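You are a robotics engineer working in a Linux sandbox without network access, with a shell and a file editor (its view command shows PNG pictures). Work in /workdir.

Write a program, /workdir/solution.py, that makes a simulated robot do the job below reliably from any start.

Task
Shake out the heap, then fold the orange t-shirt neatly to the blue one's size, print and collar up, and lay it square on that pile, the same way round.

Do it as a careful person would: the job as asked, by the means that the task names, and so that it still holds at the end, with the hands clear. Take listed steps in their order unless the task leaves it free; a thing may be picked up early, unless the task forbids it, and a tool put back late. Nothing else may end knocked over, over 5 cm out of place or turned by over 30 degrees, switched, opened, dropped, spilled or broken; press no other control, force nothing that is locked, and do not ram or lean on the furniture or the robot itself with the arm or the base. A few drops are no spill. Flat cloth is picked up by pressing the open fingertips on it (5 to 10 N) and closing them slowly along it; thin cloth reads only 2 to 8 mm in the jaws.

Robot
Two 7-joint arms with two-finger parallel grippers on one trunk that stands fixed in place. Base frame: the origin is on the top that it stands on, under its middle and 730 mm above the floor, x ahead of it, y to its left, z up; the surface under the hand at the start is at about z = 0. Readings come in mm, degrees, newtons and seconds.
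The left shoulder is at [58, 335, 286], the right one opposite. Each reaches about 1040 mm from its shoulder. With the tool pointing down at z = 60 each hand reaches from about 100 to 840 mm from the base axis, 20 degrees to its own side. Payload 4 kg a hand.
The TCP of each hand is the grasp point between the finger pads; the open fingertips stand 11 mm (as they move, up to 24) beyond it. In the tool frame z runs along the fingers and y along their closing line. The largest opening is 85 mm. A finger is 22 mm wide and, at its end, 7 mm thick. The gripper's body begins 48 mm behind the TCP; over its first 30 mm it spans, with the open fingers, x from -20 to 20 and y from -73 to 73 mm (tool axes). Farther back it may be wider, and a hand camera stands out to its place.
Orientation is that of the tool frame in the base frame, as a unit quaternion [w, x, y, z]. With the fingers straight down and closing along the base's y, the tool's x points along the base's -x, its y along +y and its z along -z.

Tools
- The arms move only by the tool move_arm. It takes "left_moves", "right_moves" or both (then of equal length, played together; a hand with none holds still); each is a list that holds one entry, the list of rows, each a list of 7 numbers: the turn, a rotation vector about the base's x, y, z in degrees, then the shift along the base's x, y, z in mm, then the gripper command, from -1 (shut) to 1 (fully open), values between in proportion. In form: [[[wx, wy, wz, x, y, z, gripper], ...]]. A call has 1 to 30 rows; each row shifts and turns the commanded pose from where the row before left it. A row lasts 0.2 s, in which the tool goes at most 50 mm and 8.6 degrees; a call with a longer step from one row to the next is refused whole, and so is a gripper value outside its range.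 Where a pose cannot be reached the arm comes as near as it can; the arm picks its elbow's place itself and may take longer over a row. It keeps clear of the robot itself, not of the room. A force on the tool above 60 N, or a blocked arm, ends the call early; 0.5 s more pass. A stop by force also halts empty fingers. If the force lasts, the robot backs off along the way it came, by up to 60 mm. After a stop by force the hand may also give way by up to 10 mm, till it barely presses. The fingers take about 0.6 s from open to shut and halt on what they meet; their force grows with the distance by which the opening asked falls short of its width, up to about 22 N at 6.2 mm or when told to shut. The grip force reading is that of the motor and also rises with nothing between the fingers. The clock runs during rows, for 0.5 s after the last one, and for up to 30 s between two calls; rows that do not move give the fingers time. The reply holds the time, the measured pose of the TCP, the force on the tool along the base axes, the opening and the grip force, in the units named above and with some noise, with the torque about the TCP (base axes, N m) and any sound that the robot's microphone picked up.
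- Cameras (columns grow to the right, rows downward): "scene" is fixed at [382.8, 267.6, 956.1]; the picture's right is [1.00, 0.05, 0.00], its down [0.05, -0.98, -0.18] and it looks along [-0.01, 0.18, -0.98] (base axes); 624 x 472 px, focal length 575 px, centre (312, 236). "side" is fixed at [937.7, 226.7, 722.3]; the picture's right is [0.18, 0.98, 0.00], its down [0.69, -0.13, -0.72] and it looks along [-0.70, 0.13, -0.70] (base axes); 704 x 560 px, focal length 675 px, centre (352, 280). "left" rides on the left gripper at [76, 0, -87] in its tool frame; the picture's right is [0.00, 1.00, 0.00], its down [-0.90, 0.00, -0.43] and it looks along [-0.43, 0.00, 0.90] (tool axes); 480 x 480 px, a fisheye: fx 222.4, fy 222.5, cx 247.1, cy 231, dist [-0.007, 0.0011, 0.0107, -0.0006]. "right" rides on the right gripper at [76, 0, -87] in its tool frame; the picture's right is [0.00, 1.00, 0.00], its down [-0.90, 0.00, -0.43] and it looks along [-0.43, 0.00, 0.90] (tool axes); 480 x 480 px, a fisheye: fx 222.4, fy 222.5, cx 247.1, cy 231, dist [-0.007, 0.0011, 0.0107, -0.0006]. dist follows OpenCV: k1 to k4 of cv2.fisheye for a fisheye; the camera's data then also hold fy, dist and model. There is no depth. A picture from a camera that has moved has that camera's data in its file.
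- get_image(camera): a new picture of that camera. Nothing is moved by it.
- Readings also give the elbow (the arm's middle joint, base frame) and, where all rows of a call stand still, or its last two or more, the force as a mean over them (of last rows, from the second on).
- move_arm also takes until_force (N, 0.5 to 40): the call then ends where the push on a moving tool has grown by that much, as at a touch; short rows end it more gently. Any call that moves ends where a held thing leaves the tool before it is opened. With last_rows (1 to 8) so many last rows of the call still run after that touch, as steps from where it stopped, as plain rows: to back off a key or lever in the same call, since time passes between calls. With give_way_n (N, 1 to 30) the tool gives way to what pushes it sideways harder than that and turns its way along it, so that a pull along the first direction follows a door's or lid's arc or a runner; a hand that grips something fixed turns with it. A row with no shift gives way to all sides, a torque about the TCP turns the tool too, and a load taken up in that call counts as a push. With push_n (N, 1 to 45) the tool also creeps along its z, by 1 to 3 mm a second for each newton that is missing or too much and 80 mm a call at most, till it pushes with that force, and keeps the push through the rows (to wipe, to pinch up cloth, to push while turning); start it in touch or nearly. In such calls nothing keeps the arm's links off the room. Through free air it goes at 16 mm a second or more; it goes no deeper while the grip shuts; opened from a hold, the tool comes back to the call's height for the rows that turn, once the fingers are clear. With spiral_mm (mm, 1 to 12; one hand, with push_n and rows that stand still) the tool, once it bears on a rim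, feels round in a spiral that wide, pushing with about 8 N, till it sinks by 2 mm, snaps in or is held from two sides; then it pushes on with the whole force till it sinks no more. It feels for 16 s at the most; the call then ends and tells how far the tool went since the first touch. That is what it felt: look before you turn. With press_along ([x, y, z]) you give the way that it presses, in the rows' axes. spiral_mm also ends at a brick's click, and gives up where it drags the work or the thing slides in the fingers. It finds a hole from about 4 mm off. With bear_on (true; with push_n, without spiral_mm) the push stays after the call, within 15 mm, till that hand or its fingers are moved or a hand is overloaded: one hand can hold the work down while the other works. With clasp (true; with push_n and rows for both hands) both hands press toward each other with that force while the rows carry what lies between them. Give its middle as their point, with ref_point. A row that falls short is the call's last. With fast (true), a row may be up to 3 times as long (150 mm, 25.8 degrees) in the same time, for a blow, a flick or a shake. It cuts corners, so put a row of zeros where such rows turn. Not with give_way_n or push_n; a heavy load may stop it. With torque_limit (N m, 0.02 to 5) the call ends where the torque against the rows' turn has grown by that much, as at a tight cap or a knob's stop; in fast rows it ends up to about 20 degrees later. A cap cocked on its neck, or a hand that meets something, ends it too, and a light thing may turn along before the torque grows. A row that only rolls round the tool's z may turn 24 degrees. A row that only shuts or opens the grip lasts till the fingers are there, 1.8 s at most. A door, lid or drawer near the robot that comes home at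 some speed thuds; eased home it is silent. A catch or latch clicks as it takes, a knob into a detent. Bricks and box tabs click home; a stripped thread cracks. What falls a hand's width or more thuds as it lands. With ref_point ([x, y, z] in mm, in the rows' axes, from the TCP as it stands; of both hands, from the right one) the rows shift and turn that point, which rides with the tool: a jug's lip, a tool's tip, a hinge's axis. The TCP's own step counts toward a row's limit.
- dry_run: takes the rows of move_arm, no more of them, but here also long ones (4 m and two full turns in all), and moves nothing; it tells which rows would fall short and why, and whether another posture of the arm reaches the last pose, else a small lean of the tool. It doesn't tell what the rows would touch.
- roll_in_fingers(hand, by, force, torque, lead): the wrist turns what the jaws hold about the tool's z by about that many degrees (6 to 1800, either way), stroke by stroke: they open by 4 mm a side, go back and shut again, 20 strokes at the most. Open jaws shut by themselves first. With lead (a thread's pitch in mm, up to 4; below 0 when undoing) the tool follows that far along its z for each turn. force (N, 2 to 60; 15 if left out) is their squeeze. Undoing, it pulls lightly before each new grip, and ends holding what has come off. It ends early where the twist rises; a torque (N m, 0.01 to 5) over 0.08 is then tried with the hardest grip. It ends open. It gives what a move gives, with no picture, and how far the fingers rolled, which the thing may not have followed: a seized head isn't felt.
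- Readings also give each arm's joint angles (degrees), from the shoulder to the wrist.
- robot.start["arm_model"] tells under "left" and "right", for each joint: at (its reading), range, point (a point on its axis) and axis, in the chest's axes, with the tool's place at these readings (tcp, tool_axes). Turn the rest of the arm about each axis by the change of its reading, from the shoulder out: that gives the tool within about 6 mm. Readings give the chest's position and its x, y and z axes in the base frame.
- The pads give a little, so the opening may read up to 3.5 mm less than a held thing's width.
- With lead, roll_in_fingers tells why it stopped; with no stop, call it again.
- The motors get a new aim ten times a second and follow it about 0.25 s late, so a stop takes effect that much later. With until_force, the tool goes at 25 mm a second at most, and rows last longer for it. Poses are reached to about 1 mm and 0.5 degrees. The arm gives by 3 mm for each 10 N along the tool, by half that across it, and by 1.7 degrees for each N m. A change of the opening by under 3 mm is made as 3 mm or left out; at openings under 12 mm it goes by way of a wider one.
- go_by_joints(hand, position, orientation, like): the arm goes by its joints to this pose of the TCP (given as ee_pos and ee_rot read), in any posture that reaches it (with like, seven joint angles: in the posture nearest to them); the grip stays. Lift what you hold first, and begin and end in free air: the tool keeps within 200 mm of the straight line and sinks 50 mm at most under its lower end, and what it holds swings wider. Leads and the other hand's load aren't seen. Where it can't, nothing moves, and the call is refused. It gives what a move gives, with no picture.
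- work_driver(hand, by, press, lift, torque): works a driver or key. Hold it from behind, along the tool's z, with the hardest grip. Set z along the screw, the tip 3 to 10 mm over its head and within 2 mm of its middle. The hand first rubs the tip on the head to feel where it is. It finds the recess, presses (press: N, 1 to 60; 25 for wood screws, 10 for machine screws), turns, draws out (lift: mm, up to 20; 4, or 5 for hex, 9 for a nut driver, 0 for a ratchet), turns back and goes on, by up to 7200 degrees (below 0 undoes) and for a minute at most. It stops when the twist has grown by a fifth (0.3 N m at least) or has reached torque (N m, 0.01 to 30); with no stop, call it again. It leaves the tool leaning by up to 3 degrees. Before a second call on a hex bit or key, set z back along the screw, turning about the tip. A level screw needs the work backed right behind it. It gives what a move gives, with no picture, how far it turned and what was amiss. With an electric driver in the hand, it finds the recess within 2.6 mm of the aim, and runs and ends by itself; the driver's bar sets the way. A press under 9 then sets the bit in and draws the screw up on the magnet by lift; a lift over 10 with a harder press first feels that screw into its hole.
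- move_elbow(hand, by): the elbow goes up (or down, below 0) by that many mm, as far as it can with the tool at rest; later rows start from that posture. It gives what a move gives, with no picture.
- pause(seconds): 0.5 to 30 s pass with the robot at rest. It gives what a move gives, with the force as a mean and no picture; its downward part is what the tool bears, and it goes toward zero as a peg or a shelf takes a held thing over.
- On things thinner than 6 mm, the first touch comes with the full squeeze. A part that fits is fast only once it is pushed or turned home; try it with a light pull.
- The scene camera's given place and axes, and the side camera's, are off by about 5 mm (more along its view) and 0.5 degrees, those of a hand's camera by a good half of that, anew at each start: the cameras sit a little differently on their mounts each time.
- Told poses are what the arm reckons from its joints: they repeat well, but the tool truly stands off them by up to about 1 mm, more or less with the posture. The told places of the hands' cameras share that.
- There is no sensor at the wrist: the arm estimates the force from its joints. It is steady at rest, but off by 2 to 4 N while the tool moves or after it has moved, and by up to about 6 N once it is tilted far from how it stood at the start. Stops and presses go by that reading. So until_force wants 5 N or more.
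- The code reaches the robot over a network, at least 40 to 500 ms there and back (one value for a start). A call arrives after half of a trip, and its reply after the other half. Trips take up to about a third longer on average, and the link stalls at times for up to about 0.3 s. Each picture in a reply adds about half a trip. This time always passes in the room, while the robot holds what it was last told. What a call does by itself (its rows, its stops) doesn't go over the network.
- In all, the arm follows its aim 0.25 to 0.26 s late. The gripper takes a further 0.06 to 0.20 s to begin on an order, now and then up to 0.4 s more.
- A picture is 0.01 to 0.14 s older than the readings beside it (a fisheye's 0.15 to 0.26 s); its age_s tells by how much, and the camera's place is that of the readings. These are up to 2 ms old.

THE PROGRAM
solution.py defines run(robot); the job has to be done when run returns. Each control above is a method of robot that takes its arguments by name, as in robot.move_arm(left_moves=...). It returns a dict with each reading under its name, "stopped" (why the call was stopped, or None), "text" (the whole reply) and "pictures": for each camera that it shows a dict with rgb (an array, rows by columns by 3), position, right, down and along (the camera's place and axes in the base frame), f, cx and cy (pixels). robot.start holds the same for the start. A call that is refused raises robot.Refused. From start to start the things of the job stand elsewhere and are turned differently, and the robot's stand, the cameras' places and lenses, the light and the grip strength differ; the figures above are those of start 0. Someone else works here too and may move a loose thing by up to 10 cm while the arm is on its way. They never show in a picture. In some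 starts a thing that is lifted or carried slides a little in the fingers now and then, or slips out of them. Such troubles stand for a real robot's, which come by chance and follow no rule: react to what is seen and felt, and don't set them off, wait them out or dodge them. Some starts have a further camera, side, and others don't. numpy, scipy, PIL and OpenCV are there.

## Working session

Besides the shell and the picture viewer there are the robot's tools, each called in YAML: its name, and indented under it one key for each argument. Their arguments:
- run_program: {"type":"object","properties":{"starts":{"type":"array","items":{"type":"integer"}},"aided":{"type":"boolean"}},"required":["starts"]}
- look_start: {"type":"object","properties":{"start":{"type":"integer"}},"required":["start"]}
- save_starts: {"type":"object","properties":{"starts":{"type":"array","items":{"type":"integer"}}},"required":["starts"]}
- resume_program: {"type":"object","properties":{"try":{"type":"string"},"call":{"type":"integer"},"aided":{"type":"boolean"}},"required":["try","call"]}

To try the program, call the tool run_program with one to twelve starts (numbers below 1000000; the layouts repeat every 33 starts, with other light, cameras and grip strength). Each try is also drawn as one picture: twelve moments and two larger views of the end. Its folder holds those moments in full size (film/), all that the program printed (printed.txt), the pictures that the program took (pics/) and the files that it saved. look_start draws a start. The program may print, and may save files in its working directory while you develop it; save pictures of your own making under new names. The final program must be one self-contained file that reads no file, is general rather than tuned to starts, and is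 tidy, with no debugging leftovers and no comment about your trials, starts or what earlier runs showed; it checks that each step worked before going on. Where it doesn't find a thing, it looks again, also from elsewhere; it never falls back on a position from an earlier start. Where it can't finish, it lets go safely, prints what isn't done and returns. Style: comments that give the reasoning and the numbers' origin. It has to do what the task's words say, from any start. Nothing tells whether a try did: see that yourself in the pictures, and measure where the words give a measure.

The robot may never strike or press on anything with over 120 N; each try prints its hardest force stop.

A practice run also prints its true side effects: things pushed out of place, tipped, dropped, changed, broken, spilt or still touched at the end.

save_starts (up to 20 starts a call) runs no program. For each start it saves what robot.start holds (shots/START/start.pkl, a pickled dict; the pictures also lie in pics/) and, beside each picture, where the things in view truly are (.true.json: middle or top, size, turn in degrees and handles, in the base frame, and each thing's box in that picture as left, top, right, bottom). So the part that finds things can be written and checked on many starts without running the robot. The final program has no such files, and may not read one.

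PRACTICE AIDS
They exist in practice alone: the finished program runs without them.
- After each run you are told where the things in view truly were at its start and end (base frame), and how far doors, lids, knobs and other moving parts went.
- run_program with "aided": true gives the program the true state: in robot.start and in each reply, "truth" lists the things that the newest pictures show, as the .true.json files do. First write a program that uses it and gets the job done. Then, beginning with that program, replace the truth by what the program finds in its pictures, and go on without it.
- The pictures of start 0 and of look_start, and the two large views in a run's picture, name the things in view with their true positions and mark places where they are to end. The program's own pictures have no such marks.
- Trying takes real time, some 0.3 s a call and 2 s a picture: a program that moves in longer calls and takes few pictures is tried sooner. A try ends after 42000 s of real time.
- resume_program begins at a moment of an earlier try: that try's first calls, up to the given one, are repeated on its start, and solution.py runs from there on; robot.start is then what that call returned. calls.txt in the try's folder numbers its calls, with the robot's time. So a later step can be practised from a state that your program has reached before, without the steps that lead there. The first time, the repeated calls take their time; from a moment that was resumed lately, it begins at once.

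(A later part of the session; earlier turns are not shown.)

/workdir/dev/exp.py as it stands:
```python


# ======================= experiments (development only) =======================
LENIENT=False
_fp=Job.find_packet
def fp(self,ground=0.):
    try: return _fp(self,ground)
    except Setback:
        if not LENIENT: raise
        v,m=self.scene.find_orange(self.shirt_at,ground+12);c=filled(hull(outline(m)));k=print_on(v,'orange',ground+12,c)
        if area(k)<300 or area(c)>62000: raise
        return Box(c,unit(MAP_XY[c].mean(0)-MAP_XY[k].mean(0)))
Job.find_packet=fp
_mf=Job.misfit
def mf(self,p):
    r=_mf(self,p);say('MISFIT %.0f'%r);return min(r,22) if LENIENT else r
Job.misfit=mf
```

```bash
cd /workdir && wc -l src/*.py dev/exp.py dev/tail.py && cat build.sh && cat src/a_geometry.py src/b_vision.py
```

```text
  159 src/a_geometry.py
  210 src/b_vision.py
  371 src/c_arms.py
  200 src/d_scene.py
  161 src/e_tracks.py
  477 src/f_job.py
   17 dev/exp.py
   81 dev/tail.py
 1676 total
cd /workdir; cat src/[a-f]_*.py > dev/lib.py
if [ "$1" = final ]; then cp dev/lib.py solution.py; else cat dev/lib.py dev/exp.py dev/tail.py dev/variants.py > solution.py; fi
"""Shake out a t-shirt, fold it to the size of the folded ones and lay it on their pile.

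The shirt is only ever gripped while it lies on the table, and each step is
chosen from what the two hand cameras see there:

  heap             lift it by a tip, shake it and trail it out: its far end is a corner
  two far corners  stretch it between the hands, shake it, lay it down: the hem lies open
  hem              take both its corners and lay the shirt flat, print down
  flat shirt       fold both sides in, then the hem up
  packet           take it by the fold and lay it on the pile, which turns the print up

Lengths are in mm, angles in degrees and forces in N, all in the base frame.
"""
import contextlib
import itertools

import cv2
import numpy as np
from scipy import ndimage
from scipy.spatial import cKDTree
from scipy.spatial.transform import Rotation
from scipy.stats import siegelslopes

HANDS = ("left", "right")


class Setback(Exception):
    """A step did not work; the hands let go and the job goes on from what is seen."""


class NoRoom(Setback):
    """The arms have no safe way to make a step; nothing has moved."""


class Stuck(Exception):
    """The job cannot be finished."""


# ---------------------------------------------------------------- plane geometry

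def length(v):
    return np.linalg.norm(v, axis=-1)


def unit(v):
    return v / (length(v)[..., None] + 1e-9)


def dot(a, b):
    return np.sum(a * b, axis=-1)


def bearing(v):
    return np.degrees(np.arctan2(v[..., 1], v[..., 0]))


def toward(angle):
    return np.stack([np.cos(np.radians(angle)), np.sin(np.radians(angle))], -1)


def right_of(v):
    return np.stack([v[..., 1], -v[..., 0]], -1)


def wrap(angle, period=360):
    return (angle + period / 2) % period - period / 2


def placed(points, origin, axis):
    """Points given as (across, along) in a frame at origin whose 'along' is axis."""
    points = np.asarray(points, float)
    return origin + points[..., :1] * right_of(axis) + points[..., 1:] * axis


def local(points, origin, axis):
    """The inverse of placed()."""
    return np.stack([dot(points - origin, right_of(axis)), dot(points - origin, axis)], -1)


def resampled(polygon, step):
    """Evenly spaced points along a closed polygon."""
    ring = np.vstack([polygon, polygon[:1]]).astype(float)
    way = np.r_[0, np.cumsum(length(np.diff(ring, axis=0)))]
    at = np.arange(0, way[-1], step)
    return np.column_stack([np.interp(at, way, ring[:, k]) for k in (0, 1)])


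def covering(polygon, step=50):
    """Points on and in a polygon."""
    polygon = np.asarray(polygon, np.float32)
    grid = itertools.product(*(np.arange(low, high, step, dtype=float) for low, high in zip(polygon.min(0), polygon.max(0))))
    return np.vstack([polygon, resampled(polygon, step), *(p for p in grid if cv2.pointPolygonTest(polygon, p, False) > 0)])


def excess(value, limit, scale):
    """A cost that is zero up to the limit and 1 at one scale beyond it."""
    return (np.maximum(value - limit, 0) / scale) ** 2


# ---------------------------------------------------------------- maps of the table

# Maps cover what the arms reach, in cells of about one hand camera pixel.
CELL = 2.0
MAP_CORNER = np.array([-200.0, -950.0])
MAP_XY = MAP_CORNER + CELL * np.stack(np.meshgrid(np.arange(620), np.arange(950)), -1)


def lookup(grid, points):
    cells = np.rint((points - MAP_CORNER) / CELL).astype(int)
    return grid[cells[..., 1].clip(0, grid.shape[0] - 1), cells[..., 0].clip(0, grid.shape[1] - 1)]


def filled(polygon):
    mask = np.zeros(MAP_XY.shape[:2], np.uint8)
    cv2.fillPoly(mask, [np.rint((polygon - MAP_CORNER) / CELL).astype(np.int32)], 1)
    return mask > 0


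def depth_inside(mask):
    """Distance from the mask's border, negative outside it."""
    inner, outer = (cv2.distanceTransform(m.astype(np.uint8), cv2.DIST_L2, 5) for m in (mask, ~mask))
    return CELL * np.clip(np.where(mask, inner - 0.5, 0.5 - outer), -1000, 1000)


def disc(diameter):
    cells = int(diameter / CELL) | 1
    return cv2.getStructuringElement(cv2.MORPH_ELLIPSE, (cells, cells))


def opened(mask, diameter):
    return cv2.morphologyEx(mask.astype(np.uint8), cv2.MORPH_OPEN, disc(diameter)) > 0


def closed(mask, diameter):
    return cv2.morphologyEx(mask.astype(np.uint8), cv2.MORPH_CLOSE, disc(diameter)) > 0


def area(mask):
    return mask.sum() * CELL ** 2


def main_patch(mask, within):
    """The connected patch that covers most of 'within', with its holes filled."""
    labels, _ = ndimage.label(mask)
    counts = np.bincount(labels[within & mask], minlength=1)
    if not counts.any():
        return np.zeros_like(mask)
    return ndimage.binary_fill_holes(labels == counts.argmax())


def outline(mask):
    rings, _ = cv2.findContours(mask.astype(np.uint8), cv2.RETR_EXTERNAL, cv2.CHAIN_APPROX_NONE)
    return MAP_CORNER + CELL * max(rings, key=cv2.contourArea)[:, 0]


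def hull(points):
    return cv2.convexHull(points.astype(np.float32))[:, 0].astype(float)


# ---------------------------------------------------------------- seeing

class View:
    """A hand camera's picture, sorted by colour and laid onto level planes."""

    def __init__(self, picture, obstacles=()):
        self.camera, self.pixels = picture, {}
        rgb = cv2.GaussianBlur(np.asarray(picture["rgb"], np.float32), (0, 0), 0.8) + 3
        # Colour ratios don't change with shade; taken against the wood's, nor with the light.
        red = np.log(rgb[..., 0] / rgb[..., 1])
        warm = np.log(rgb[..., 0] / rgb[..., 2])
        rows, columns = np.indices(red.shape)
        # The lens's circle, without the part that shows the hand's own fingers.
        clear = np.hypot(columns - picture["cx"], rows - picture["cy"]) < 1.06 * picture["f"]
        clear &= rows - picture["cy"] < np.where(np.abs(columns - picture["cx"]) < 125, 15, 60)
        clear = clear.astype(np.uint8)
        for *centre, radius in obstacles:
            rim, ahead = self.project(centre + radius * unit(np.array(list(itertools.product((-1, 0, 1), repeat=3)))))
            if ahead.any():
                cv2.fillConvexPoly(clear, np.rint(hull(rim)).astype(np.int32), 0)
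        woody = (clear > 0) & (red > 0.12) & (red < 0.46) & (warm - red > 0.24)
        wood_red, wood_warm = (np.median(red[woody]), np.median(warm[woody])) if woody.sum() > 2000 else (0.28, 0.75)
        red, warm = red - wood_red, warm - wood_warm
        # Against the wood the shirt is 0.35 redder, the floor 0.5 and the blue shirt 1.2 colder.
        # In blue light the ironing board's cover is over twice as bright, the floor about as bright.
        pale = np.log(rgb[..., 2] / np.median(rgb[woody if woody.any() else ~woody, 2])) - 0.5
        self.layers = {"clear": clear - 0.5, "pale": pale, "orange": red - 0.17, "blue": -0.68 - warm,
                       "wood": np.minimum(0.11 - np.abs(red - 0.02), 0.24 - np.abs(warm))}

    def project(self, points):
        """Pixels of points in the fisheye picture, and whether they lie in its field."""
        camera = self.camera
        ray = points - np.asarray(camera["position"])
        x, y, z = (ray @ np.asarray(camera[axis]) for axis in ("right", "down", "along"))
        off_axis = np.hypot(x, y) + 1e-9
        angle = np.arctan2(off_axis, z)
        scale = angle * np.polyval([*camera["dist"][::-1], 1], np.minimum(angle, 1.3) ** 2) / off_axis
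        return np.stack([camera["cx"] + camera["f"] * scale * x, camera["cy"] + camera["fy"] * scale * y], -1), angle < 1.3

    def laid(self, z, *images):
        if z not in self.pixels:
            self.pixels[z] = self.project(np.dstack([MAP_XY, np.full(MAP_XY.shape[:2], z)]))[0].astype(np.float32)
        return [cv2.remap(image.astype(np.float32), self.pixels[z], None, cv2.INTER_LINEAR, borderValue=-1)
                for image in images]

    def shows(self, colour, z):
        """Maps of where the plane at height z has that colour, and of where it is seen at all."""
        score, clear = self.laid(z, self.layers[colour], self.layers["clear"])
        return (score > 0) & (clear > 0), clear > 0


def agreed(views, colour, z, within):
    """The patch of that colour at height z on which the views agree.

    Their borders are averaged where they differ by no more than the cameras'
    mounting error (4 mm each). A larger difference is the parallax of something
    higher, and there the innermost border is the true one.
    """
    depths = []
    for view in views:
        mask, seen = view.shows(colour, z)
        patch = closed(main_patch(closed(opened(mask, 6), 10), within), 26)
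        patch = ndimage.binary_fill_holes(patch)
        depth = np.where(patch, depth_inside(patch | ~seen), depth_inside(patch))
        depths.append(np.ma.array(depth, mask=~(seen | patch)))
    depths = np.ma.stack(depths)
    return main_patch(np.minimum(depths.mean(0), depths.min(0) + 4).filled(-1) > 0, within)


def print_on(views, colour, z, patch):
    """The print is what lacks the cloth's colour well inside its outline."""
    inner = depth_inside(patch) > 14
    return max((inner & seen & ~mask for mask, seen in (view.shows(colour, z) for view in views)), key=area)


def seen_whole(views, z, patch):
    seen = np.any([view.shows("clear", z)[1] for view in views], 0)
    return (lookup(depth_inside(seen), outline(patch)) > 5).mean() > 0.95


class Box:
    """The rectangle of a folded shirt; its axis points from the fold to the collar."""

    def __init__(self, mask, collar_way):
        self.mask = mask
        rim = outline(mask)
        sides = toward(cv2.minAreaRect(rim.astype(np.float32))[2] + np.arange(0, 360, 90))
        self.axis = sides[np.argmax(sides @ collar_way)]
        self.centre = MAP_XY[mask].mean(0)
        # The two long sides give the direction better than the rounded corners do.
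        for _ in range(3):
            s, t = local(rim, self.centre, self.axis).T
            middle = np.abs(t) < 0.32 * np.ptp(t)
            (slope_a, left), (slope_b, right) = (siegelslopes(s[middle & side], t[middle & side]) for side in (s < 0, s > 0))
            fold = np.median(t[(t < 0) & (np.abs(s) < 0.4 * (right - left))])
            collar = np.percentile(t, 97)
            self.centre = placed([(left + right) / 2, (fold + collar) / 2], self.centre, self.axis)
            self.axis = unit(placed([(slope_a + slope_b) / 2, 1], 0, self.axis))
        self.size = np.array([right - left, collar - fold]) + CELL
        self.sticks_out = (np.abs(local(rim, self.centre, self.axis)) - self.size / 2).max()
        self.fullness = area(mask) / self.size.prod()

    def point(self, across, along):
        """A point in shares of the size, from -0.5 to 0.5."""
        return placed(self.size * (across, along), self.centre, self.axis)

    def section(self, along):
        """The middle and the width of the cloth at that share of the length."""
        s, t = local(MAP_XY[self.mask], self.point(0, along), self.axis).T
        left, right = np.percentile(s[np.abs(t) < 12], (0.5, 99.5))
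        return placed(((left + right) / 2, 0), self.point(0, along), self.axis), right - left + CELL

    def shape(self):
        return self.size * [(-.5, -.5), (.5, -.5), (.5, .5), (-.5, .5)]

    def corners(self):
        return placed(self.shape(), self.centre, self.axis)


# The pile is two folded shirts of 21 mm each.
PILE_TOP = 42.0


def find_folded(views, colour, z, mask):
    """A folded shirt that shows its print, which lies in the half away from the collar."""
    if area(mask) < 150 ** 2 or not seen_whole(views, z, mask):
        return None
    marks = print_on(views, colour, z, mask)
    if not 500 < area(marks) < 12000:  # the whole print covers about 6000 mm2
        return None
    box = Box(mask, unit(MAP_XY[mask].mean(0) - MAP_XY[marks].mean(0)))
    centred = abs(local(MAP_XY[marks].mean(0), box.centre, box.axis)[0]) < 22
    return box if centred and 0.85 < box.fullness < 1.1 else None


# Half the outline of the shirt lying flat, as (across, along) from the middle of its hem,
# measured in the hand cameras' pictures.
HEM_CORNER, ARMPIT, CUFF_LOW, CUFF_TOP = (158, 0), (158, 250), (205, 250), (246, 330)
SHOULDER, COLLAR_END, NAPE = (155, 386), (50, 433), (0, 424)
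HALF_SHIRT = np.array([HEM_CORNER, ARMPIT, CUFF_LOW, CUFF_TOP, SHOULDER, COLLAR_END], float)
SHIRT = np.vstack([HALF_SHIRT, [NAPE], HALF_SHIRT[::-1] * (-1, 1)])
SHIRT_RIM = resampled(SHIRT, 8)
ON_BODY = np.abs(SHIRT_RIM[:, 0]) <= ARMPIT[0]
SHIRT_LENGTH = COLLAR_END[1]


def matched(origin, axis, tree, weights=1.0, rounds=15):
    """Move the shirt's outline rigidly onto the nearest points of a seen outline."""
    for reach in np.geomspace(40, 8, rounds):
        distance, nearest = tree.query(placed(SHIRT_RIM, origin, axis))
        trust = weights / (1 + (distance / reach) ** 2)
        model_mean, seen_mean = (np.average(p, 0, trust) for p in (SHIRT_RIM, tree.data[nearest]))
        model, seen = SHIRT_RIM - model_mean, tree.data[nearest] - seen_mean
        axis = unit(trust @ (model[:, 1:] * seen - model[:, :1] * right_of(seen)))
        origin = seen_mean - placed(model_mean, 0, axis)
    return origin, axis


class Cloth:
    """What is seen of the orange shirt."""

    def __init__(self, views, mask, z):
        self.mask = mask
        self.rim = resampled(outline(mask), 3)
        self.tree = cKDTree(self.rim)
        self.depth = depth_inside(mask)
        self.centre = MAP_XY[mask].mean(0)
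        self.print_up = area(print_on(views, "orange", z, mask)) > 300
        middle = SHIRT_RIM.mean(0)
        fits = [matched(self.centre - placed(middle, 0, axis), axis, self.tree) for axis in toward(np.arange(0, 360, 30))]
        shapes = [filled(placed(SHIRT, *fit)) for fit in fits]
        overlaps = [(shape & mask).sum() / (shape | mask).sum() for shape in shapes]
        self.overlap = max(overlaps)
        self.origin, self.axis = matched(*fits[np.argmax(overlaps)], self.tree, ON_BODY)

    def flat(self):
        """The body lies open. A cuff may be turned over, as long as it stays outside the side fold."""
        missing = -lookup(self.depth, placed(SHIRT_RIM[ON_BODY], self.origin, self.axis))
        across = local(self.rim, self.origin, self.axis)[:, 0]
        return (self.overlap > 0.85 and missing.max() < 22 and missing.mean() < 8
                and min(across.max(), -across.min()) > ARMPIT[0] + 20)

    def tips(self):
        """Corners of the outline, their outward directions and the share of cloth round them."""
        corners = cv2.approxPolyDP(hull(self.rim).astype(np.float32), 6, True)[:, 0].astype(float)
        cells = MAP_XY[self.mask]
        near = [cells[length(cells - corner) < 45] for corner in corners]
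        outward = unit(corners - [part.mean(0) for part in near])
        bluntness = np.array([len(part) for part in near]) * CELL ** 2 / (np.pi * 45 ** 2)
        return corners, outward, bluntness

    def hems(self):
        """Straight edges of the hem's length between two square corners, as (corners, inward)."""
        if self.flat():
            return [(placed([HEM_CORNER, np.negative(HEM_CORNER)], self.origin, self.axis), self.axis)]
        corners, _, _ = self.tips()
        found = []
        for a, b in itertools.permutations(corners, 2):
            half, middle, inward = length(b - a) / 2, (a + b) / 2, -right_of(unit(b - a))
            if not (0.83 < half / HEM_CORNER[0] < 1.03 and lookup(self.depth, middle + 40 * inward) > 15
                    and ((self.rim - middle) @ inward).max() > ARMPIT[1]):
                continue
            edge = [(s, 0) for s in np.linspace(-half, half, 12)]
            sides = [(s, t) for s in (-half, half) for t in (15, 30, 45, 60, 75, 90)]
            error = np.sqrt(np.mean(lookup(self.depth, placed(edge + sides, middle, inward)) ** 2))
            if error < 17:
                found.append((error, np.array([a, b]), inward))
        return [hem[1:] for hem in sorted(found, key=lambda hem: hem[0])]
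```

```bash
cd /workdir && cat src/c_arms.py
```

```text
# ---------------------------------------------------------------- a model of the arms

# From robot.start["arm_model"]; the shut fingertips stand 24 mm beyond the TCP.
SHOULDERS = np.array([[60.0, 330.0, 286.0], [60.0, -330.0, 286.0]])
UPPER_ARM, FOREARM, TIP = 421.0, 314.0, 24.3
WRIST_TO_TIP = 309.5 + TIP
# The elbow's range keeps the wrist 243 to 735 mm from the shoulder, and the wrist bends
# by 117 degrees at most; these leave a margin.
NEAREST, FARTHEST, MOST_BEND = 275.0, 712.0, 104.0
# Nearer than this to the upright through the shoulder, the wrist makes the elbow swing round.
OVERHEAD = 60.0

# A pose is 7 numbers: the place of the shut fingertips, the bearing of the tool's x
# (the camera's side), the lean of the fingers from straight down as a vector, the opening.
XY, XYZ, Z, HEADING, LEAN, WIDTH = slice(0, 2), slice(0, 3), 2, 3, slice(4, 6), 6
UPRIGHT = np.zeros(2)


def pose(xy, z, heading, lean=UPRIGHT, width=0.0):
    xy = np.asarray(xy, float)
    parts = xy[..., 0], xy[..., 1], z, heading, lean[..., 0], lean[..., 1], width
    return np.stack(np.broadcast_arrays(*parts), -1)


def altered(q, z=None, width=None, shift=UPRIGHT):
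    return pose(q[..., XY] + shift, q[..., Z] if z is None else z, q[..., HEADING], q[..., LEAN],
                q[..., WIDTH] if width is None else width)


def track(*poses):
    """One hand's poses in a row; leading axes number alternatives."""
    return np.stack(np.broadcast_arrays(*poses), -2)


HOVER, TOUCH, SHUT, CARRY = 0, 1, 2, 3  # the steps that a pinching hand's track begins with

# Open jaws stand this wide: enough to gather a grip of cloth, and slim beside the other hand.
JAWS = 45.0
# An idle hand waits ahead of its own shoulder and outward, higher than the hands start.
PARKED = np.array([pose((400, 490), 360, 25, width=JAWS), pose((400, -490), 360, -25, width=JAWS)])


def orientation(q):
    flat = q.reshape(-1, 7)
    lean = Rotation.from_rotvec(np.c_[right_of(flat[:, LEAN]), np.zeros(len(flat))], degrees=True)
    return lean * Rotation.from_euler("xz", np.c_[np.full(len(flat), 180), flat[:, HEADING]], degrees=True)


def finger_axis(q):
    tilt = np.radians(length(q[..., LEAN]))[..., None]
    return np.concatenate([unit(q[..., LEAN]) * np.sin(tilt), -np.cos(tilt)], -1)


def azimuth(hand, xy):
    return bearing(xy - SHOULDERS[hand, XY])


def angle_between(a, b):
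    return np.degrees(np.arccos(dot(unit(a), unit(b)).clip(-1, 1)))


def raised_elbow(hand, wrist):
    line = wrist - SHOULDERS[hand]
    span = length(line).clip(150, UPPER_ARM + FOREARM - 1)[..., None]
    line = unit(line)
    along = (span ** 2 + UPPER_ARM ** 2 - FOREARM ** 2) / (2 * span)
    up = unit([0, 0, 1] - line * line[..., 2:])
    return SHOULDERS[hand] + along * line + np.sqrt(UPPER_ARM ** 2 - along ** 2) * up


def within_reach(hand, q, line=None):
    """The pose with the fingers leant, along a line if given, just so far that elbow and wrist stay in range."""
    q = q.copy()
    outward = unit(q[..., XY] - SHOULDERS[hand, XY])
    line = outward if line is None else line * np.sign(dot(line, outward))[..., None]
    for _ in range(8):
        fingers = finger_axis(q)
        wrist = q[..., XYZ] - WRIST_TO_TIP * fingers
        span = length(wrist - SHOULDERS[hand])
        bend = angle_between(wrist - raised_elbow(hand, wrist), fingers)
        ahead = dot(wrist[..., XY] - SHOULDERS[hand, XY], outward)
        easing = np.minimum(0.6 * (bend - MOST_BEND), np.degrees((ahead - OVERHEAD) / WRIST_TO_TIP)).clip(0)
        more = np.degrees((span - span.clip(NEAREST, FARTHEST)) / WRIST_TO_TIP) + easing
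        q[..., LEAN] += line * more.clip(-12, 12)[..., None]
    return q


def posture(hand, q):
    """Tool axes, wrist and elbow of an arm that holds its elbow up."""
    axes = orientation(q).as_matrix().reshape(q.shape[:-1] + (3, 3))
    wrist = q[..., XYZ] - WRIST_TO_TIP * axes[..., 2]
    return axes, wrist, raised_elbow(hand, wrist)


# An arm as a chain of balls: four on the upper arm, two on the forearm, then those of the hand as
# (x, y and z from the wrist, share of the opening added to y, radius): its body, two cameras, two fingers.
HAND_BALLS = np.array([(0, 0, 0, 0, 58), (0, 0, 80, 0, 48), (0, 0, 160, 0, 48), (0, 0, 220, 0, 42),
                       (76, 0, 222, 0, 28), (-50, 0, 150, 0, 35)]
                      + [(0, side * y, z, side * share, radius) for side in (1, -1)
                         for y, z, share, radius in ((42, 238, 0.06, 25), (15, 281, 0.5, 19), (1, 322, 0.5, 12))])
BALL_RADII = np.r_[55, 55, 55, 65, 50, 50, HAND_BALLS[:, 4]]
UPPER, LOWER, HAND = slice(0, 3), slice(3, None), slice(7, None)
# The two arms' columns and the camera post between them.
FIXED_BALLS = np.array([[x, y, z, 50] for x, y, _ in SHOULDERS for z in range(30, 300, 64)]
                       + [[0, 0, 30, 48]] + [[0, 0, z, 28] for z in range(90, 900, 60)], float)


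def shortening(width):
    """The fingers swing on links of 57 mm, so open ones end higher than shut ones."""
    return 57 - np.sqrt(57 ** 2 - (width / 2 - 5.5) ** 2)


def balls(hand, axes, wrist, elbow, width):
    shoulder = SHOULDERS[hand]
    arm = np.stack([shoulder + (elbow - shoulder) * k for k in (0.25, 0.5, 0.75, 1)]
                   + [elbow + (wrist - elbow) * k for k in (1 / 3, 2 / 3)], -2)
    share, width = HAND_BALLS[:, 3], width[..., None]
    parts = HAND_BALLS[:, XYZ] + np.stack([0 * share * width, share * width, -2 * np.abs(share) * shortening(width)], -1)
    return np.concatenate([arm, wrist[..., None, :] + parts @ np.swapaxes(axes, -1, -2)], -2).astype(np.float32)


def gap(a, radii_a, b, radii_b):
    b = b.astype(np.float32)
    squared = dot(a, a)[..., :, None] + dot(b, b)[..., None, :] - 2 * a @ np.swapaxes(b, -1, -2)
    return (np.sqrt(np.abs(squared)) - np.add.outer(radii_a, radii_b).astype(np.float32)).min((-1, -2))


def clearance(body, obstacles):
    """The gap between an arm's balls and things given as (map of the distance from it, its height)."""
    return np.min([np.full(body.shape[:-1], 999.0)] + [
        np.hypot(lookup(distance, body[..., XY]).clip(0), (body[..., Z] - top).clip(0)) - BALL_RADII
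        for distance, top in obstacles], (0, -1))


MOST_STRAIN = 12


def strain(plans, obstacles):
    """How awkward plans [..., hand, step, pose] are: under 1 is easy, over MOST_STRAIN is not tried."""
    between = [plans[..., :-1, :] + np.diff(plans, axis=-2) * k for k in (1 / 3, 2 / 3)]
    plans = np.concatenate([plans] + between, -2)
    cost, bodies = 0, []
    for hand in (0, 1):
        asked = plans[..., hand, :, :]
        q = within_reach(hand, asked)
        axes, wrist, elbow = posture(hand, q)
        body = balls(hand, axes, wrist, elbow, q[..., WIDTH])
        span = length(wrist - SHOULDERS[hand])
        bend = angle_between(wrist - elbow, axes[..., 2])
        ahead = dot(wrist[..., XY] - SHOULDERS[hand, XY], toward(azimuth(hand, q[..., XY])))
        hinge = np.cross(axes[..., 2], wrist - elbow)
        roll = q[..., HEADING] - azimuth(hand, q[..., XY])
        roll += wrap(np.degrees(np.arctan2(-dot(hinge, axes[..., 0]), dot(hinge, axes[..., 1]))) - roll)
        # Leant along their closing line, open fingers don't both reach the table.
        pinching = (q[..., Z] < 8) * (q[..., WIDTH] > 40)
        uneven = np.abs(dot(q[..., LEAN] - asked[..., LEAN], axes[..., XY, 1])) * pinching
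        lean = length(q[..., LEAN])
        cost = (cost + excess(span, FARTHEST + 3, 5) + excess(-span, 3 - NEAREST, 8) + excess(OVERHEAD - ahead, -50, 20)
                + excess(bend, MOST_BEND + 1, 3) + excess(-bend, -22, 14)  # a straight wrist is singular
                + excess(np.abs(roll), 145, 8) + excess(np.abs(roll), 60, 300)  # joint 7 ends at 175
                + excess(lean, 0, 35) + excess(lean * pinching, 20, 6) + excess(uneven, 0, 1.5)
                + excess(-gap(body[..., LOWER, :], BALL_RADII[LOWER], FIXED_BALLS[:, XYZ], FIXED_BALLS[:, 3]), -40, 9)
                + excess(-gap(body[..., HAND, :], BALL_RADII[HAND], body[..., UPPER, :], BALL_RADII[UPPER]), -30, 11)
                + excess(-clearance(body, obstacles), -8, 2.3))
        bodies.append(body)
    cost = cost + excess(-gap(bodies[0], BALL_RADII, bodies[1], BALL_RADII), -70, 15)
    return 0.85 * cost.max(-1) + 0.15 * cost.mean(-1)


def both(hand, own, other):
    """Plans from the track of one hand and that of the other."""
    pair = np.broadcast_arrays(own, other)
    return np.stack(pair[::-1] if hand else pair, -3)


def either_way(first, second):
    """Plans with each hand on either track."""
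    return np.stack([both(0, first, second), both(1, first, second)])


def alone(own):
    """Plans with either hand on the track and the other one parked."""
    return np.stack([both(hand, own, PARKED[1 - hand]) for hand in (0, 1)])


def pinching_hands(plans):
    """Which hands of plans [..., hand, step, pose] begin by coming down on the cloth."""
    return plans[..., HOVER, Z] - plans[..., :SHUT, Z].min(-1) > 50


def wrist_choices(plans):
    """Four versions of each plan, and which of them are distinct.

    The jaws work the same half a turn on, so a pinching hand has a choice of its two mildest rolls.
    Where it has to lean, it does so about its closing line, so that both fingers touch down.
    """
    plans, free = plans.copy(), pinching_hands(plans)
    flips = np.zeros((2,) + plans.shape)
    for hand in (0, 1):
        own = plans[..., hand, :, :][free[..., hand]]
        if len(own):
            touch = own[:, TOUCH]
            lean = within_reach(hand, touch, toward(touch[:, HEADING]))[:, LEAN] - touch[:, LEAN]
            lean = unit(lean) * length(lean).clip(0, 45)[:, None]
            own[:, :CARRY, LEAN] += lean[:, None]
            own[:, :CARRY, Z] += corner_drop(lean)[:, None]
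            roll = own[..., HEADING] - azimuth(hand, own[..., XY])
            middle = (roll.max(-1) + roll.min(-1))[:, None] / 2
            own[..., HEADING] += wrap(middle, 180) - middle
            plans[..., hand, :, :][free[..., hand]] = own
            flips[hand][..., hand, :, HEADING][free[..., hand]] = -np.copysign(180, wrap(middle, 180))
    return (np.stack([plans, plans + flips[0], plans + flips[1], plans + flips[0] + flips[1]]),
            np.stack([np.ones_like(free[..., 0]), free[..., 0], free[..., 1], free.all(-1)]))


def corner_drop(lean):
    """How much lower than its middle a leant fingertip's corner is; the tip's flat is 14 mm wide."""
    return 7 * np.radians(length(lean))


# ---------------------------------------------------------------- moving

TRAVEL = 85  # mm a row for empty hands in free air


class Arms:
    """Turns poses into rows and keeps track of what was last commanded."""

    def __init__(self, robot):
        self.robot = robot
        self.reading = robot.start
        self.obstacles = []
        self.aim = np.array([self.measured(hand) for hand in (0, 1)])

    def read(self, hand, name):
        return np.array(self.reading[f"{HANDS[hand]}_{name}"], float)

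    def joint_sense(self, hand):
        """The arms are mirrored: joints 1 and 7 of the left one count clockwise."""
        return 1 if hand else -1

    def measured(self, hand):
        turn = Rotation.from_quat(np.roll(self.read(hand, "ee_rot"), -1))
        axis = turn.apply([0, 0, 1])
        tip = self.read(hand, "ee_pos") + TIP * axis
        lean = unit(axis[XY]) * angle_between(axis, np.array([0, 0, -1.0]))
        upright = Rotation.from_rotvec([*right_of(-lean), 0], degrees=True) * turn
        about = azimuth(hand, tip[XY]) + self.joint_sense(hand) * self.read(hand, "joint angles")[6]
        heading = about + wrap(bearing(upright.apply([1, 0, 0])) - about)
        return pose(tip[XY], tip[Z], heading, lean, min(self.read(hand, "opening"), 85.0))

    def body(self, hand):
        q = self.measured(hand)
        return balls(hand, *posture(hand, q)[:2], self.read(hand, "elbow"), q[WIDTH])

    def approaches(self, goals):
        """Ways from here to goals [..., hand, pose]: straight, and with empty hands swinging apart to turn."""
        here = np.broadcast_to(self.aim, goals.shape)
        halfway = (here + goals) / 2
        apart = pose((goals[..., XY] + PARKED[:, XY]) / 2, PARKED[:, Z], goals[..., HEADING], goals[..., LEAN], goals[..., WIDTH])
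        return np.stack([track(here, via, goals) for via in (halfway, np.where(here[..., [WIDTH]] > 0, apart, halfway))])

    def rated(self, plans, from_here=False):
        """Plans [..., hand, step, pose] with the best rolls of the wrists, and their strain."""
        def rate(some):
            cost = strain(some, self.obstacles)
            fair = cost < 4 * MOST_STRAIN
            if from_here and fair.any():
                cost[fair] = np.maximum(cost[fair], strain(self.approaches(some[fair, :, 0]), self.obstacles).min(0))
            return cost

        choices, distinct = wrist_choices(plans)
        tried = choices[distinct]
        cost = np.full(distinct.shape, np.inf)
        cost[distinct] = np.concatenate([rate(tried[k:k + 100]) for k in range(0, len(tried), 100)])
        return np.take_along_axis(choices, cost.argmin(0)[None, ..., None, None, None], 0)[0], cost.min(0)

    def approach(self, plan):
        """The plan with the easier way to its first step put before it."""
        ways = self.approaches(plan[:, 0])
        return np.concatenate([ways[(strain(ways, self.obstacles) + (0, 1)).argmin()][:, 1:2], plan], 1)

    def easiest(self, plans, extra=0.0):
        """The safe plan with the least strain plus extra cost, and its index."""
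        plans, cost = self.rated(plans, from_here=True)
        # A posture that is awkward already must not keep the arms from leaving it.
        limit = max(MOST_STRAIN, strain(track(self.aim), self.obstacles) + 4)
        if cost.min() > limit:
            raise NoRoom("the arms have no room for the next step")
        best = np.unravel_index(np.where(cost > limit, np.inf, cost + extra).argmin(), cost.shape)
        return plans[best], best

    def holds(self, hand):
        """Empty jaws shut to 0.0 mm; a single layer of the shirt reads over 1 mm."""
        return self.aim[hand, WIDTH] == 0 and self.read(hand, "opening") > 0.6

    def steps(self, start, goal, stride, turn):
        """Poses [step, hand] from start to goal, at most a stride and a turn apart."""
        def at(shares):
            line = start + (goal - start) * shares[:, None, None]
            return np.stack([within_reach(hand, line[:, hand]) for hand in (0, 1)], 1)

        shares = np.linspace(0, 1, 61)
        change = np.diff(at(shares), axis=0)
        swing = np.hypot(change[..., HEADING], length(change[..., LEAN]))
        effort = np.r_[0, np.cumsum(np.maximum(length(change[..., XYZ]) / stride, swing / turn).max(1) + 1e-9)]
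        count = max(1, int(np.ceil(effort[-1] - 1e-3)))
        return at(np.interp(np.linspace(0, effort[-1], count + 1)[1:], effort, shares))

    def follow(self, plan, stride=48, fast=False, **options):
        """Move through plan [hand, step, pose]; stride is in mm a row, one value or one a step."""
        poses = [self.aim]
        goals = np.swapaxes(plan, 0, 1)
        for start, goal, pace in zip([self.aim, *goals], goals, np.broadcast_to(stride, len(goals))):
            poses.extend(self.steps(start, goal, pace, 13 if fast else 7.8))
        for hand, way in enumerate(np.swapaxes(poses, 0, 1)):
            gaps = clearance(balls(hand, *posture(hand, way), way[:, WIDTH]), self.obstacles)
            if gaps.min() < min(gaps[0], 0) - 3:
                raise NoRoom("something stands in the hands' way")
        rows, ends = [], []
        for before, after in zip(poses, poses[1:]):
            turn = (orientation(after) * orientation(before).inv()).as_rotvec(degrees=True)
            shift = (after - before)[:, XYZ] - TIP * (finger_axis(after) - finger_axis(before))
            size = max(length(turn).max() / 8.5, length(shift).max() / 49.5) / (3 if fast else 1)
            parts = int(size) + 1
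            grip = 5 * np.rint(after[:, WIDTH] / 5) / 42.5 - 1  # the jaws don't follow steps under 3 mm
            rows += [np.c_[turn / parts, shift / parts, grip]] * parts
            ends += [before + (after - before) * (k + 1) / parts for k in range(parts)]
        for first in range(0, len(rows), 30):
            part = np.array(rows[first:first + 30])
            self.reading = self.robot.move_arm(left_moves=[part[:, 0].tolist()], right_moves=[part[:, 1].tolist()],
                                               fast=fast, **options)
            self.aim = ends[first + len(part) - 1].copy()
            # A pressed hand gives 3 mm for 10 N, so 20 mm off means that the rows weren't played.
            missed = max(length(self.measured(hand)[XYZ] - self.aim[hand, XYZ]) for hand in (0, 1)) > 20
            if self.reading["stopped"] or missed or "out of reach" in self.reading["text"]:
                for hand in (0, 1):
                    self.aim[hand, :WIDTH] = self.measured(hand)[:WIDTH]
                if self.reading["stopped"] or missed or first + 30 < len(rows):
                    return False
        return True

    def must_follow(self, plan, stride=48, fast=False):
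        if not self.follow(plan, stride, fast):
            raise Setback(f"a move ended early ({self.reading['stopped'] or 'out of reach'})")

    def twisted(self, hand):
        """How far the joints along the upper arm and the forearm have wound up."""
        joints = np.abs(self.read(hand, "joint angles"))
        return max(joints[2], joints[4] - 30)

    def settle(self, hand, q):
        """Rolling the wrist makes the elbow drift sideways; take up a pose the way strain() expects it."""
        q = within_reach(hand, q)
        axes, wrist, elbow = posture(hand, q)
        if max(length(self.read(hand, "elbow") - elbow), length((self.aim[hand] - q)[XYZ]), self.twisted(hand)) < 45:
            return
        ahead = azimuth(hand, wrist[XY])
        upper, sense = elbow - SHOULDERS[hand], self.joint_sense(hand)
        like = [sense * ahead, np.degrees(np.arctan2(upper[XY] @ toward(ahead), upper[Z])), 0,
                angle_between(upper, wrist - elbow), 0, angle_between(wrist - elbow, axes[:, 2]),
                sense * (q[HEADING] - ahead)]
        try:
            self.reading = self.robot.go_by_joints(
                hand=HANDS[hand], position=(q[XYZ] - TIP * axes[:, 2]).tolist(),
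                orientation=np.roll(orientation(q).as_quat()[0], 1).tolist(), like=[float(a) for a in like])
        except self.robot.Refused:
            return
        self.aim[hand, :WIDTH] = self.measured(hand)[:WIDTH]
```

```bash
cd /workdir && cat src/d_scene.py
```

```text
# ---------------------------------------------------------------- knowing the table

# From this height a hand camera takes in the whole flat shirt, at 2 mm a pixel.
EYE_HEIGHT = 490.0
# The middle of what both arms reach, then places round it to look at for what is missing.
MIDDLE = np.array([380.0, 0.0])
ELSEWHERE = np.array([MIDDLE, (400, 400), (450, -350), (650, 0), (200, 0)])
CLOTH_EDGE = 4.0  # the height of the shirt's outline where it lies on the table
# The ironing board's top is 131 mm above the table's; what stands on it begins 115 mm in and is 281 high.
BOARD_TOP, IRON_INSET, IRON_TOP = 131.0, 115.0, 281.0


class Scene:
    """What the hand cameras have shown so far of the table and the pile."""

    def __init__(self, robot, arms):
        self.robot, self.arms = robot, arms
        self.votes, self.pale_votes = np.zeros((2, *MAP_XY.shape[:2]), int)
        self.table = self.blue = np.zeros(MAP_XY.shape[:2], bool)
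        self.edge = self.things = self.lane = self.air = self.pile = None

    def photograph(self, hands):
        bodies = [np.c_[self.arms.body(hand), BALL_RADII + 10] for hand in (0, 1)]
        views = []
        for hand in hands:
            picture = self.robot.get_image(camera=HANDS[hand])["pictures"][HANDS[hand]]
            views.append(View(picture, np.vstack([bodies[1 - hand], bodies[hand][:2], FIXED_BALLS])))
        bare = False
        for view in views:
            wood, seen = view.shows("wood", 0)
            self.votes += 2 * wood.astype(int) - (seen & ~view.shows("orange", 0)[0])
            bare = bare | wood
            pale, seen = view.shows("pale", BOARD_TOP)
            self.pale_votes += 3 * pale.astype(int) - seen
        # The table top is convex, so the hull of its wood also spans what lies on it.
        wood = main_patch(opened(self.votes > 0, 24), length(MAP_XY - MIDDLE) < 400)
        if wood.any():
            self.table = filled(hull(outline(wood)))
        blue = agreed(views, "blue", PILE_TOP - 6, self.table)  # its round edge is widest under the top
        self.blue = opened(self.table & (blue | self.blue & ~bare), 40)
        self.pile = find_folded(views, "blue", PILE_TOP - 6, filled(hull(outline(blue)))) if blue.any() else None
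        if self.pile:
            self.pile.size += 12  # the last 6 mm of that edge are too dark to show their colour
        self.map_obstacles()
        return views

    def map_obstacles(self):
        """The ironing board stands right at that edge of the table beyond which it is pale."""
        board = np.full(MAP_XY.shape[:2], 999.0)
        if self.table.any():
            corners = cv2.approxPolyDP(hull(outline(self.table)).astype(np.float32), 8, True)[:, 0]
            for a, b in zip(corners, np.roll(corners, -1, 0)):
                out = right_of(unit(b - a))
                beyond = filled(np.array([a + 30 * out, b + 30 * out, b + 130 * out, a + 130 * out]))
                if length(b - a) > 300 and self.pale_votes[beyond].sum() > 0:
                    board = np.minimum(board, (a - MAP_XY) @ out)
        # The margins are the maps' error; under the blue shirt the green one sticks out by up to 10 mm.
        self.arms.obstacles = [(board - 6, BOARD_TOP + 10), (board + IRON_INSET - 20, IRON_TOP + 10),
                               (-depth_inside(self.blue) - 8, PILE_TOP - 6)]
        columns = np.min([length(MAP_XY - ball[XY]) - ball[3] for ball in FIXED_BALLS if ball[Z] < 50], 0)
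        self.air = np.minimum(board, columns + 20)
        # Cloth may lap over the table's edge or the pile a little, but never over the robot's columns.
        self.edge, self.things = depth_inside(self.table), np.minimum(3 * (columns - 10), -depth_inside(self.blue))
        # Sliding cloth pushes what it meets, but is stiff enough to stand out over the edge.
        self.lane = np.minimum(self.edge + 60, self.things)

    def look(self, target, hands=(0, 1)):
        """Photograph a place from as nearly above it as the arms allow."""
        offsets = np.vstack([[0, 0], *(radius * toward(np.arange(0, 360, 30)) for radius in (150, 280))])
        lean = -unit(offsets) * np.degrees(np.arctan(length(offsets) / EYE_HEIGHT))[:, None]
        stands, slants = [q[None] for q in self.arms.aim], [np.zeros(1)] * 2
        for hand in hands:
            q = pose(target + offsets, EYE_HEIGHT, azimuth(hand, target + offsets), lean, JAWS)
            q[:, XYZ] += orientation(q).apply([-76, 0, 87 + TIP])  # from the camera to the fingertips
            stands[hand], slants[hand] = q, (length(offsets) / 280) ** 2
        plan, _ = self.arms.easiest(both(0, stands[0][:, None, None], stands[1][None, :, None]), np.add.outer(*slants))
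        self.arms.follow(self.arms.approach(plan), TRAVEL, fast=True)
        for hand in hands:
            if not self.arms.reading["stopped"]:
                self.arms.settle(hand, plan[hand, -1])
        return self.photograph(hands)

    def survey(self):
        """Map the table round the robot; returns roughly where the orange shirt lies."""
        views = self.photograph((0, 1))
        views += self.look(MIDDLE)
        masks = [agreed([view], "orange", CLOTH_EDGE, self.table) for view in views]
        mask = max(masks, key=area)
        return MAP_XY[mask].mean(0) if mask.any() else MIDDLE

    def find_orange(self, near, z):
        """Views that show the whole orange shirt, and its patch."""
        for target in [near, *ELSEWHERE]:
            for _ in range(2):
                views = self.look(target)
                mask = agreed(views, "orange", z, self.table)
                if area(mask) < 80 ** 2:
                    break
                if seen_whole(views, z, mask):
                    return views, mask
                target = MAP_XY[mask].mean(0)
        raise Stuck("the orange t-shirt is nowhere to be seen on the table")

    def find_cloth(self, near):
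        return Cloth(*self.find_orange(near, CLOTH_EDGE), CLOTH_EDGE)

    def find_pile(self):
        for target in [MIDDLE, *ELSEWHERE]:
            self.look(0.8 * MAP_XY[self.blue].mean(0) + 0.2 * target if self.blue.any() else target)
            if self.pile:
                return self.pile
        raise Stuck("the folded blue t-shirt is nowhere to be seen")

    def crowding(self, points, margin=20):
        """A cost for points [..., point, xy] that come close to the table's edge or to a thing on it."""
        lack = np.maximum(margin - lookup(self.edge, points), np.maximum(margin, -10) - lookup(self.things, points))
        return excess(lack, 0, 8).max(-1)

    def room_along(self, shape, routes):
        """The least room round a shape that slides along routes [route, step, (x, y, bearing)]."""
        shares = np.linspace(0, 1, 13)[:, None, None, None]
        stands = (routes[:, :-1] + shares * np.diff(routes, axis=1))[..., None, :]
        return lookup(self.lane, placed(shape, stands[..., XY], toward(stands[..., 2]))).min((0, 2, 3))

    def least_room(self, shape, start):
        """The room that a sliding shape has to keep, unless it has less to begin with."""
        return min(22, lookup(self.lane, placed(shape, start[XY], toward(start[2]))).min() - 5)

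    def routes(self, shape, start, goals, costs):
        """Free routes on which a shape slides from start to one of the goals, each (x, y, bearing), and their costs.

        A route may also end at its corner, since one hand can't always go the whole way.
        """
        least = self.least_room(shape, start)
        best = np.argsort(costs + 1e6 * (self.room_along(shape, track(goals, goals)) <= least))[:12]
        goals, costs = np.tile(goals[best], (2, 1)), np.tile(costs[best], 2)
        goals[:, 2] = start[2] + (goals[:, 2] - start[2]) % 360 - np.repeat((0, 360), len(best))
        detours = np.vstack([[0, 0], *(radius * toward(np.arange(0, 360, 45)) for radius in (60, 130, 220))])
        corners = np.array([start + (goals - start) * (along, along, turned) + [*detour, 0]
                            for detour, along, turned in itertools.product(detours, (0, 0.5), (0, 0.5, 1))])
        routes = track(start, corners, goals).reshape(-1, 3, 3)
        legs = length(np.diff(routes, axis=1) / (100, 100, 30))
        room = self.room_along(shape, routes)
        costs = np.tile(costs, len(corners)) + legs.sum(1) + excess(50 - room, 0, 10)
        free = np.flatnonzero(room > least)
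        if not len(free):
            raise NoRoom("there is no free way to slide the shirt")
        best = free[costs[free].argsort()[:300]]
        return np.concatenate([routes[best], routes[best][:, [0, 1, 1]]]), np.r_[costs[best], costs[best] + 8 + legs[best, 1]]

    def snagging(self, left, right):
        """A cost for cloth that hangs between points [..., step, xy] and comes near the board or a column."""
        points = left[..., None, :] + (right - left)[..., None, :] * np.linspace(0, 1, 9)[:, None]
        return excess(25 - lookup(self.air, points), 0, 12).max((-1, -2))

    def sites(self, shape, count, margin=20):
        """The roomiest places for a shape near the arms' middle, as origins and axes."""
        grid = MIDDLE + np.array(list(itertools.product(range(-240, 241, 15), range(-360, 361, 15))))
        found = []
        for axis in toward(np.arange(0, 360, 15)):
            origins = grid - placed(np.mean(shape, 0), 0, axis)
            cost = self.crowding(placed(shape, origins[:, None], axis), margin) + (length(grid - MIDDLE) / 200) ** 2
            for _ in range(count):
                best = cost.argmin()
                found.append([*origins[best], *axis, cost[best]])
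                cost[length(grid - grid[best]) < 40] = np.inf
        found = np.array(found)
        found = found[found[:, 4] <= max(found[:, 4].min() + 30, np.sort(found[:, 4])[len(found) // 4])]
        return found[:, :2], found[:, 2:4]

    def good_sites(self, shape, margin, cost_at, origins, axes):
        """Origins and axes for a shape round those where cost_at(origins, axes) is least, and how crowded they are.

        Room is scarce, so the best of a coarse set of sites are shifted and turned a little, again and again.
        """
        nudges = np.array([(0, 0, 0), *np.eye(3), *-np.eye(3), *itertools.product((-0.7, 0.7), repeat=3)])
        for step in (36, 20, 10, None):
            crowding = self.crowding(placed(shape, origins[:, None], axes[:, None]), margin)
            if step is None:
                return origins, axes, crowding
            cost, best = cost_at(origins, axes) + crowding, []
            for _ in range(6):  # the best, but not all alike
                best.append(cost.argmin())
                cost[length(origins - origins[best[-1]]) + 3 * angle_between(axes, axes[best[-1]]) < 2 * step] = np.inf
            origins = (origins[best, None] + step * nudges[:, XY]).reshape(-1, 2)
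            axes = toward((bearing(axes[best, None]) + step / 4 * nudges[:, 2]).ravel())

    def best_site(self, shape, margin, plans_at):
        """The best plan that lays out a shape, and its axis; plans_at gives plans [choice, site] and extra costs."""
        def cost_at(origins, axes):
            plans, extra = plans_at(origins, axes)
            cost = self.arms.rated(plans)[1]
            return (cost + extra + 100 * excess(cost, MOST_STRAIN - 2, 1)).min(0)

        origins, axes, crowding = self.good_sites(shape, margin, cost_at, *self.sites(shape, 8, margin))
        plans, extra = plans_at(origins, axes)
        plan, (_, site) = self.arms.easiest(plans, extra + crowding)
        return plan, axes[site]
```

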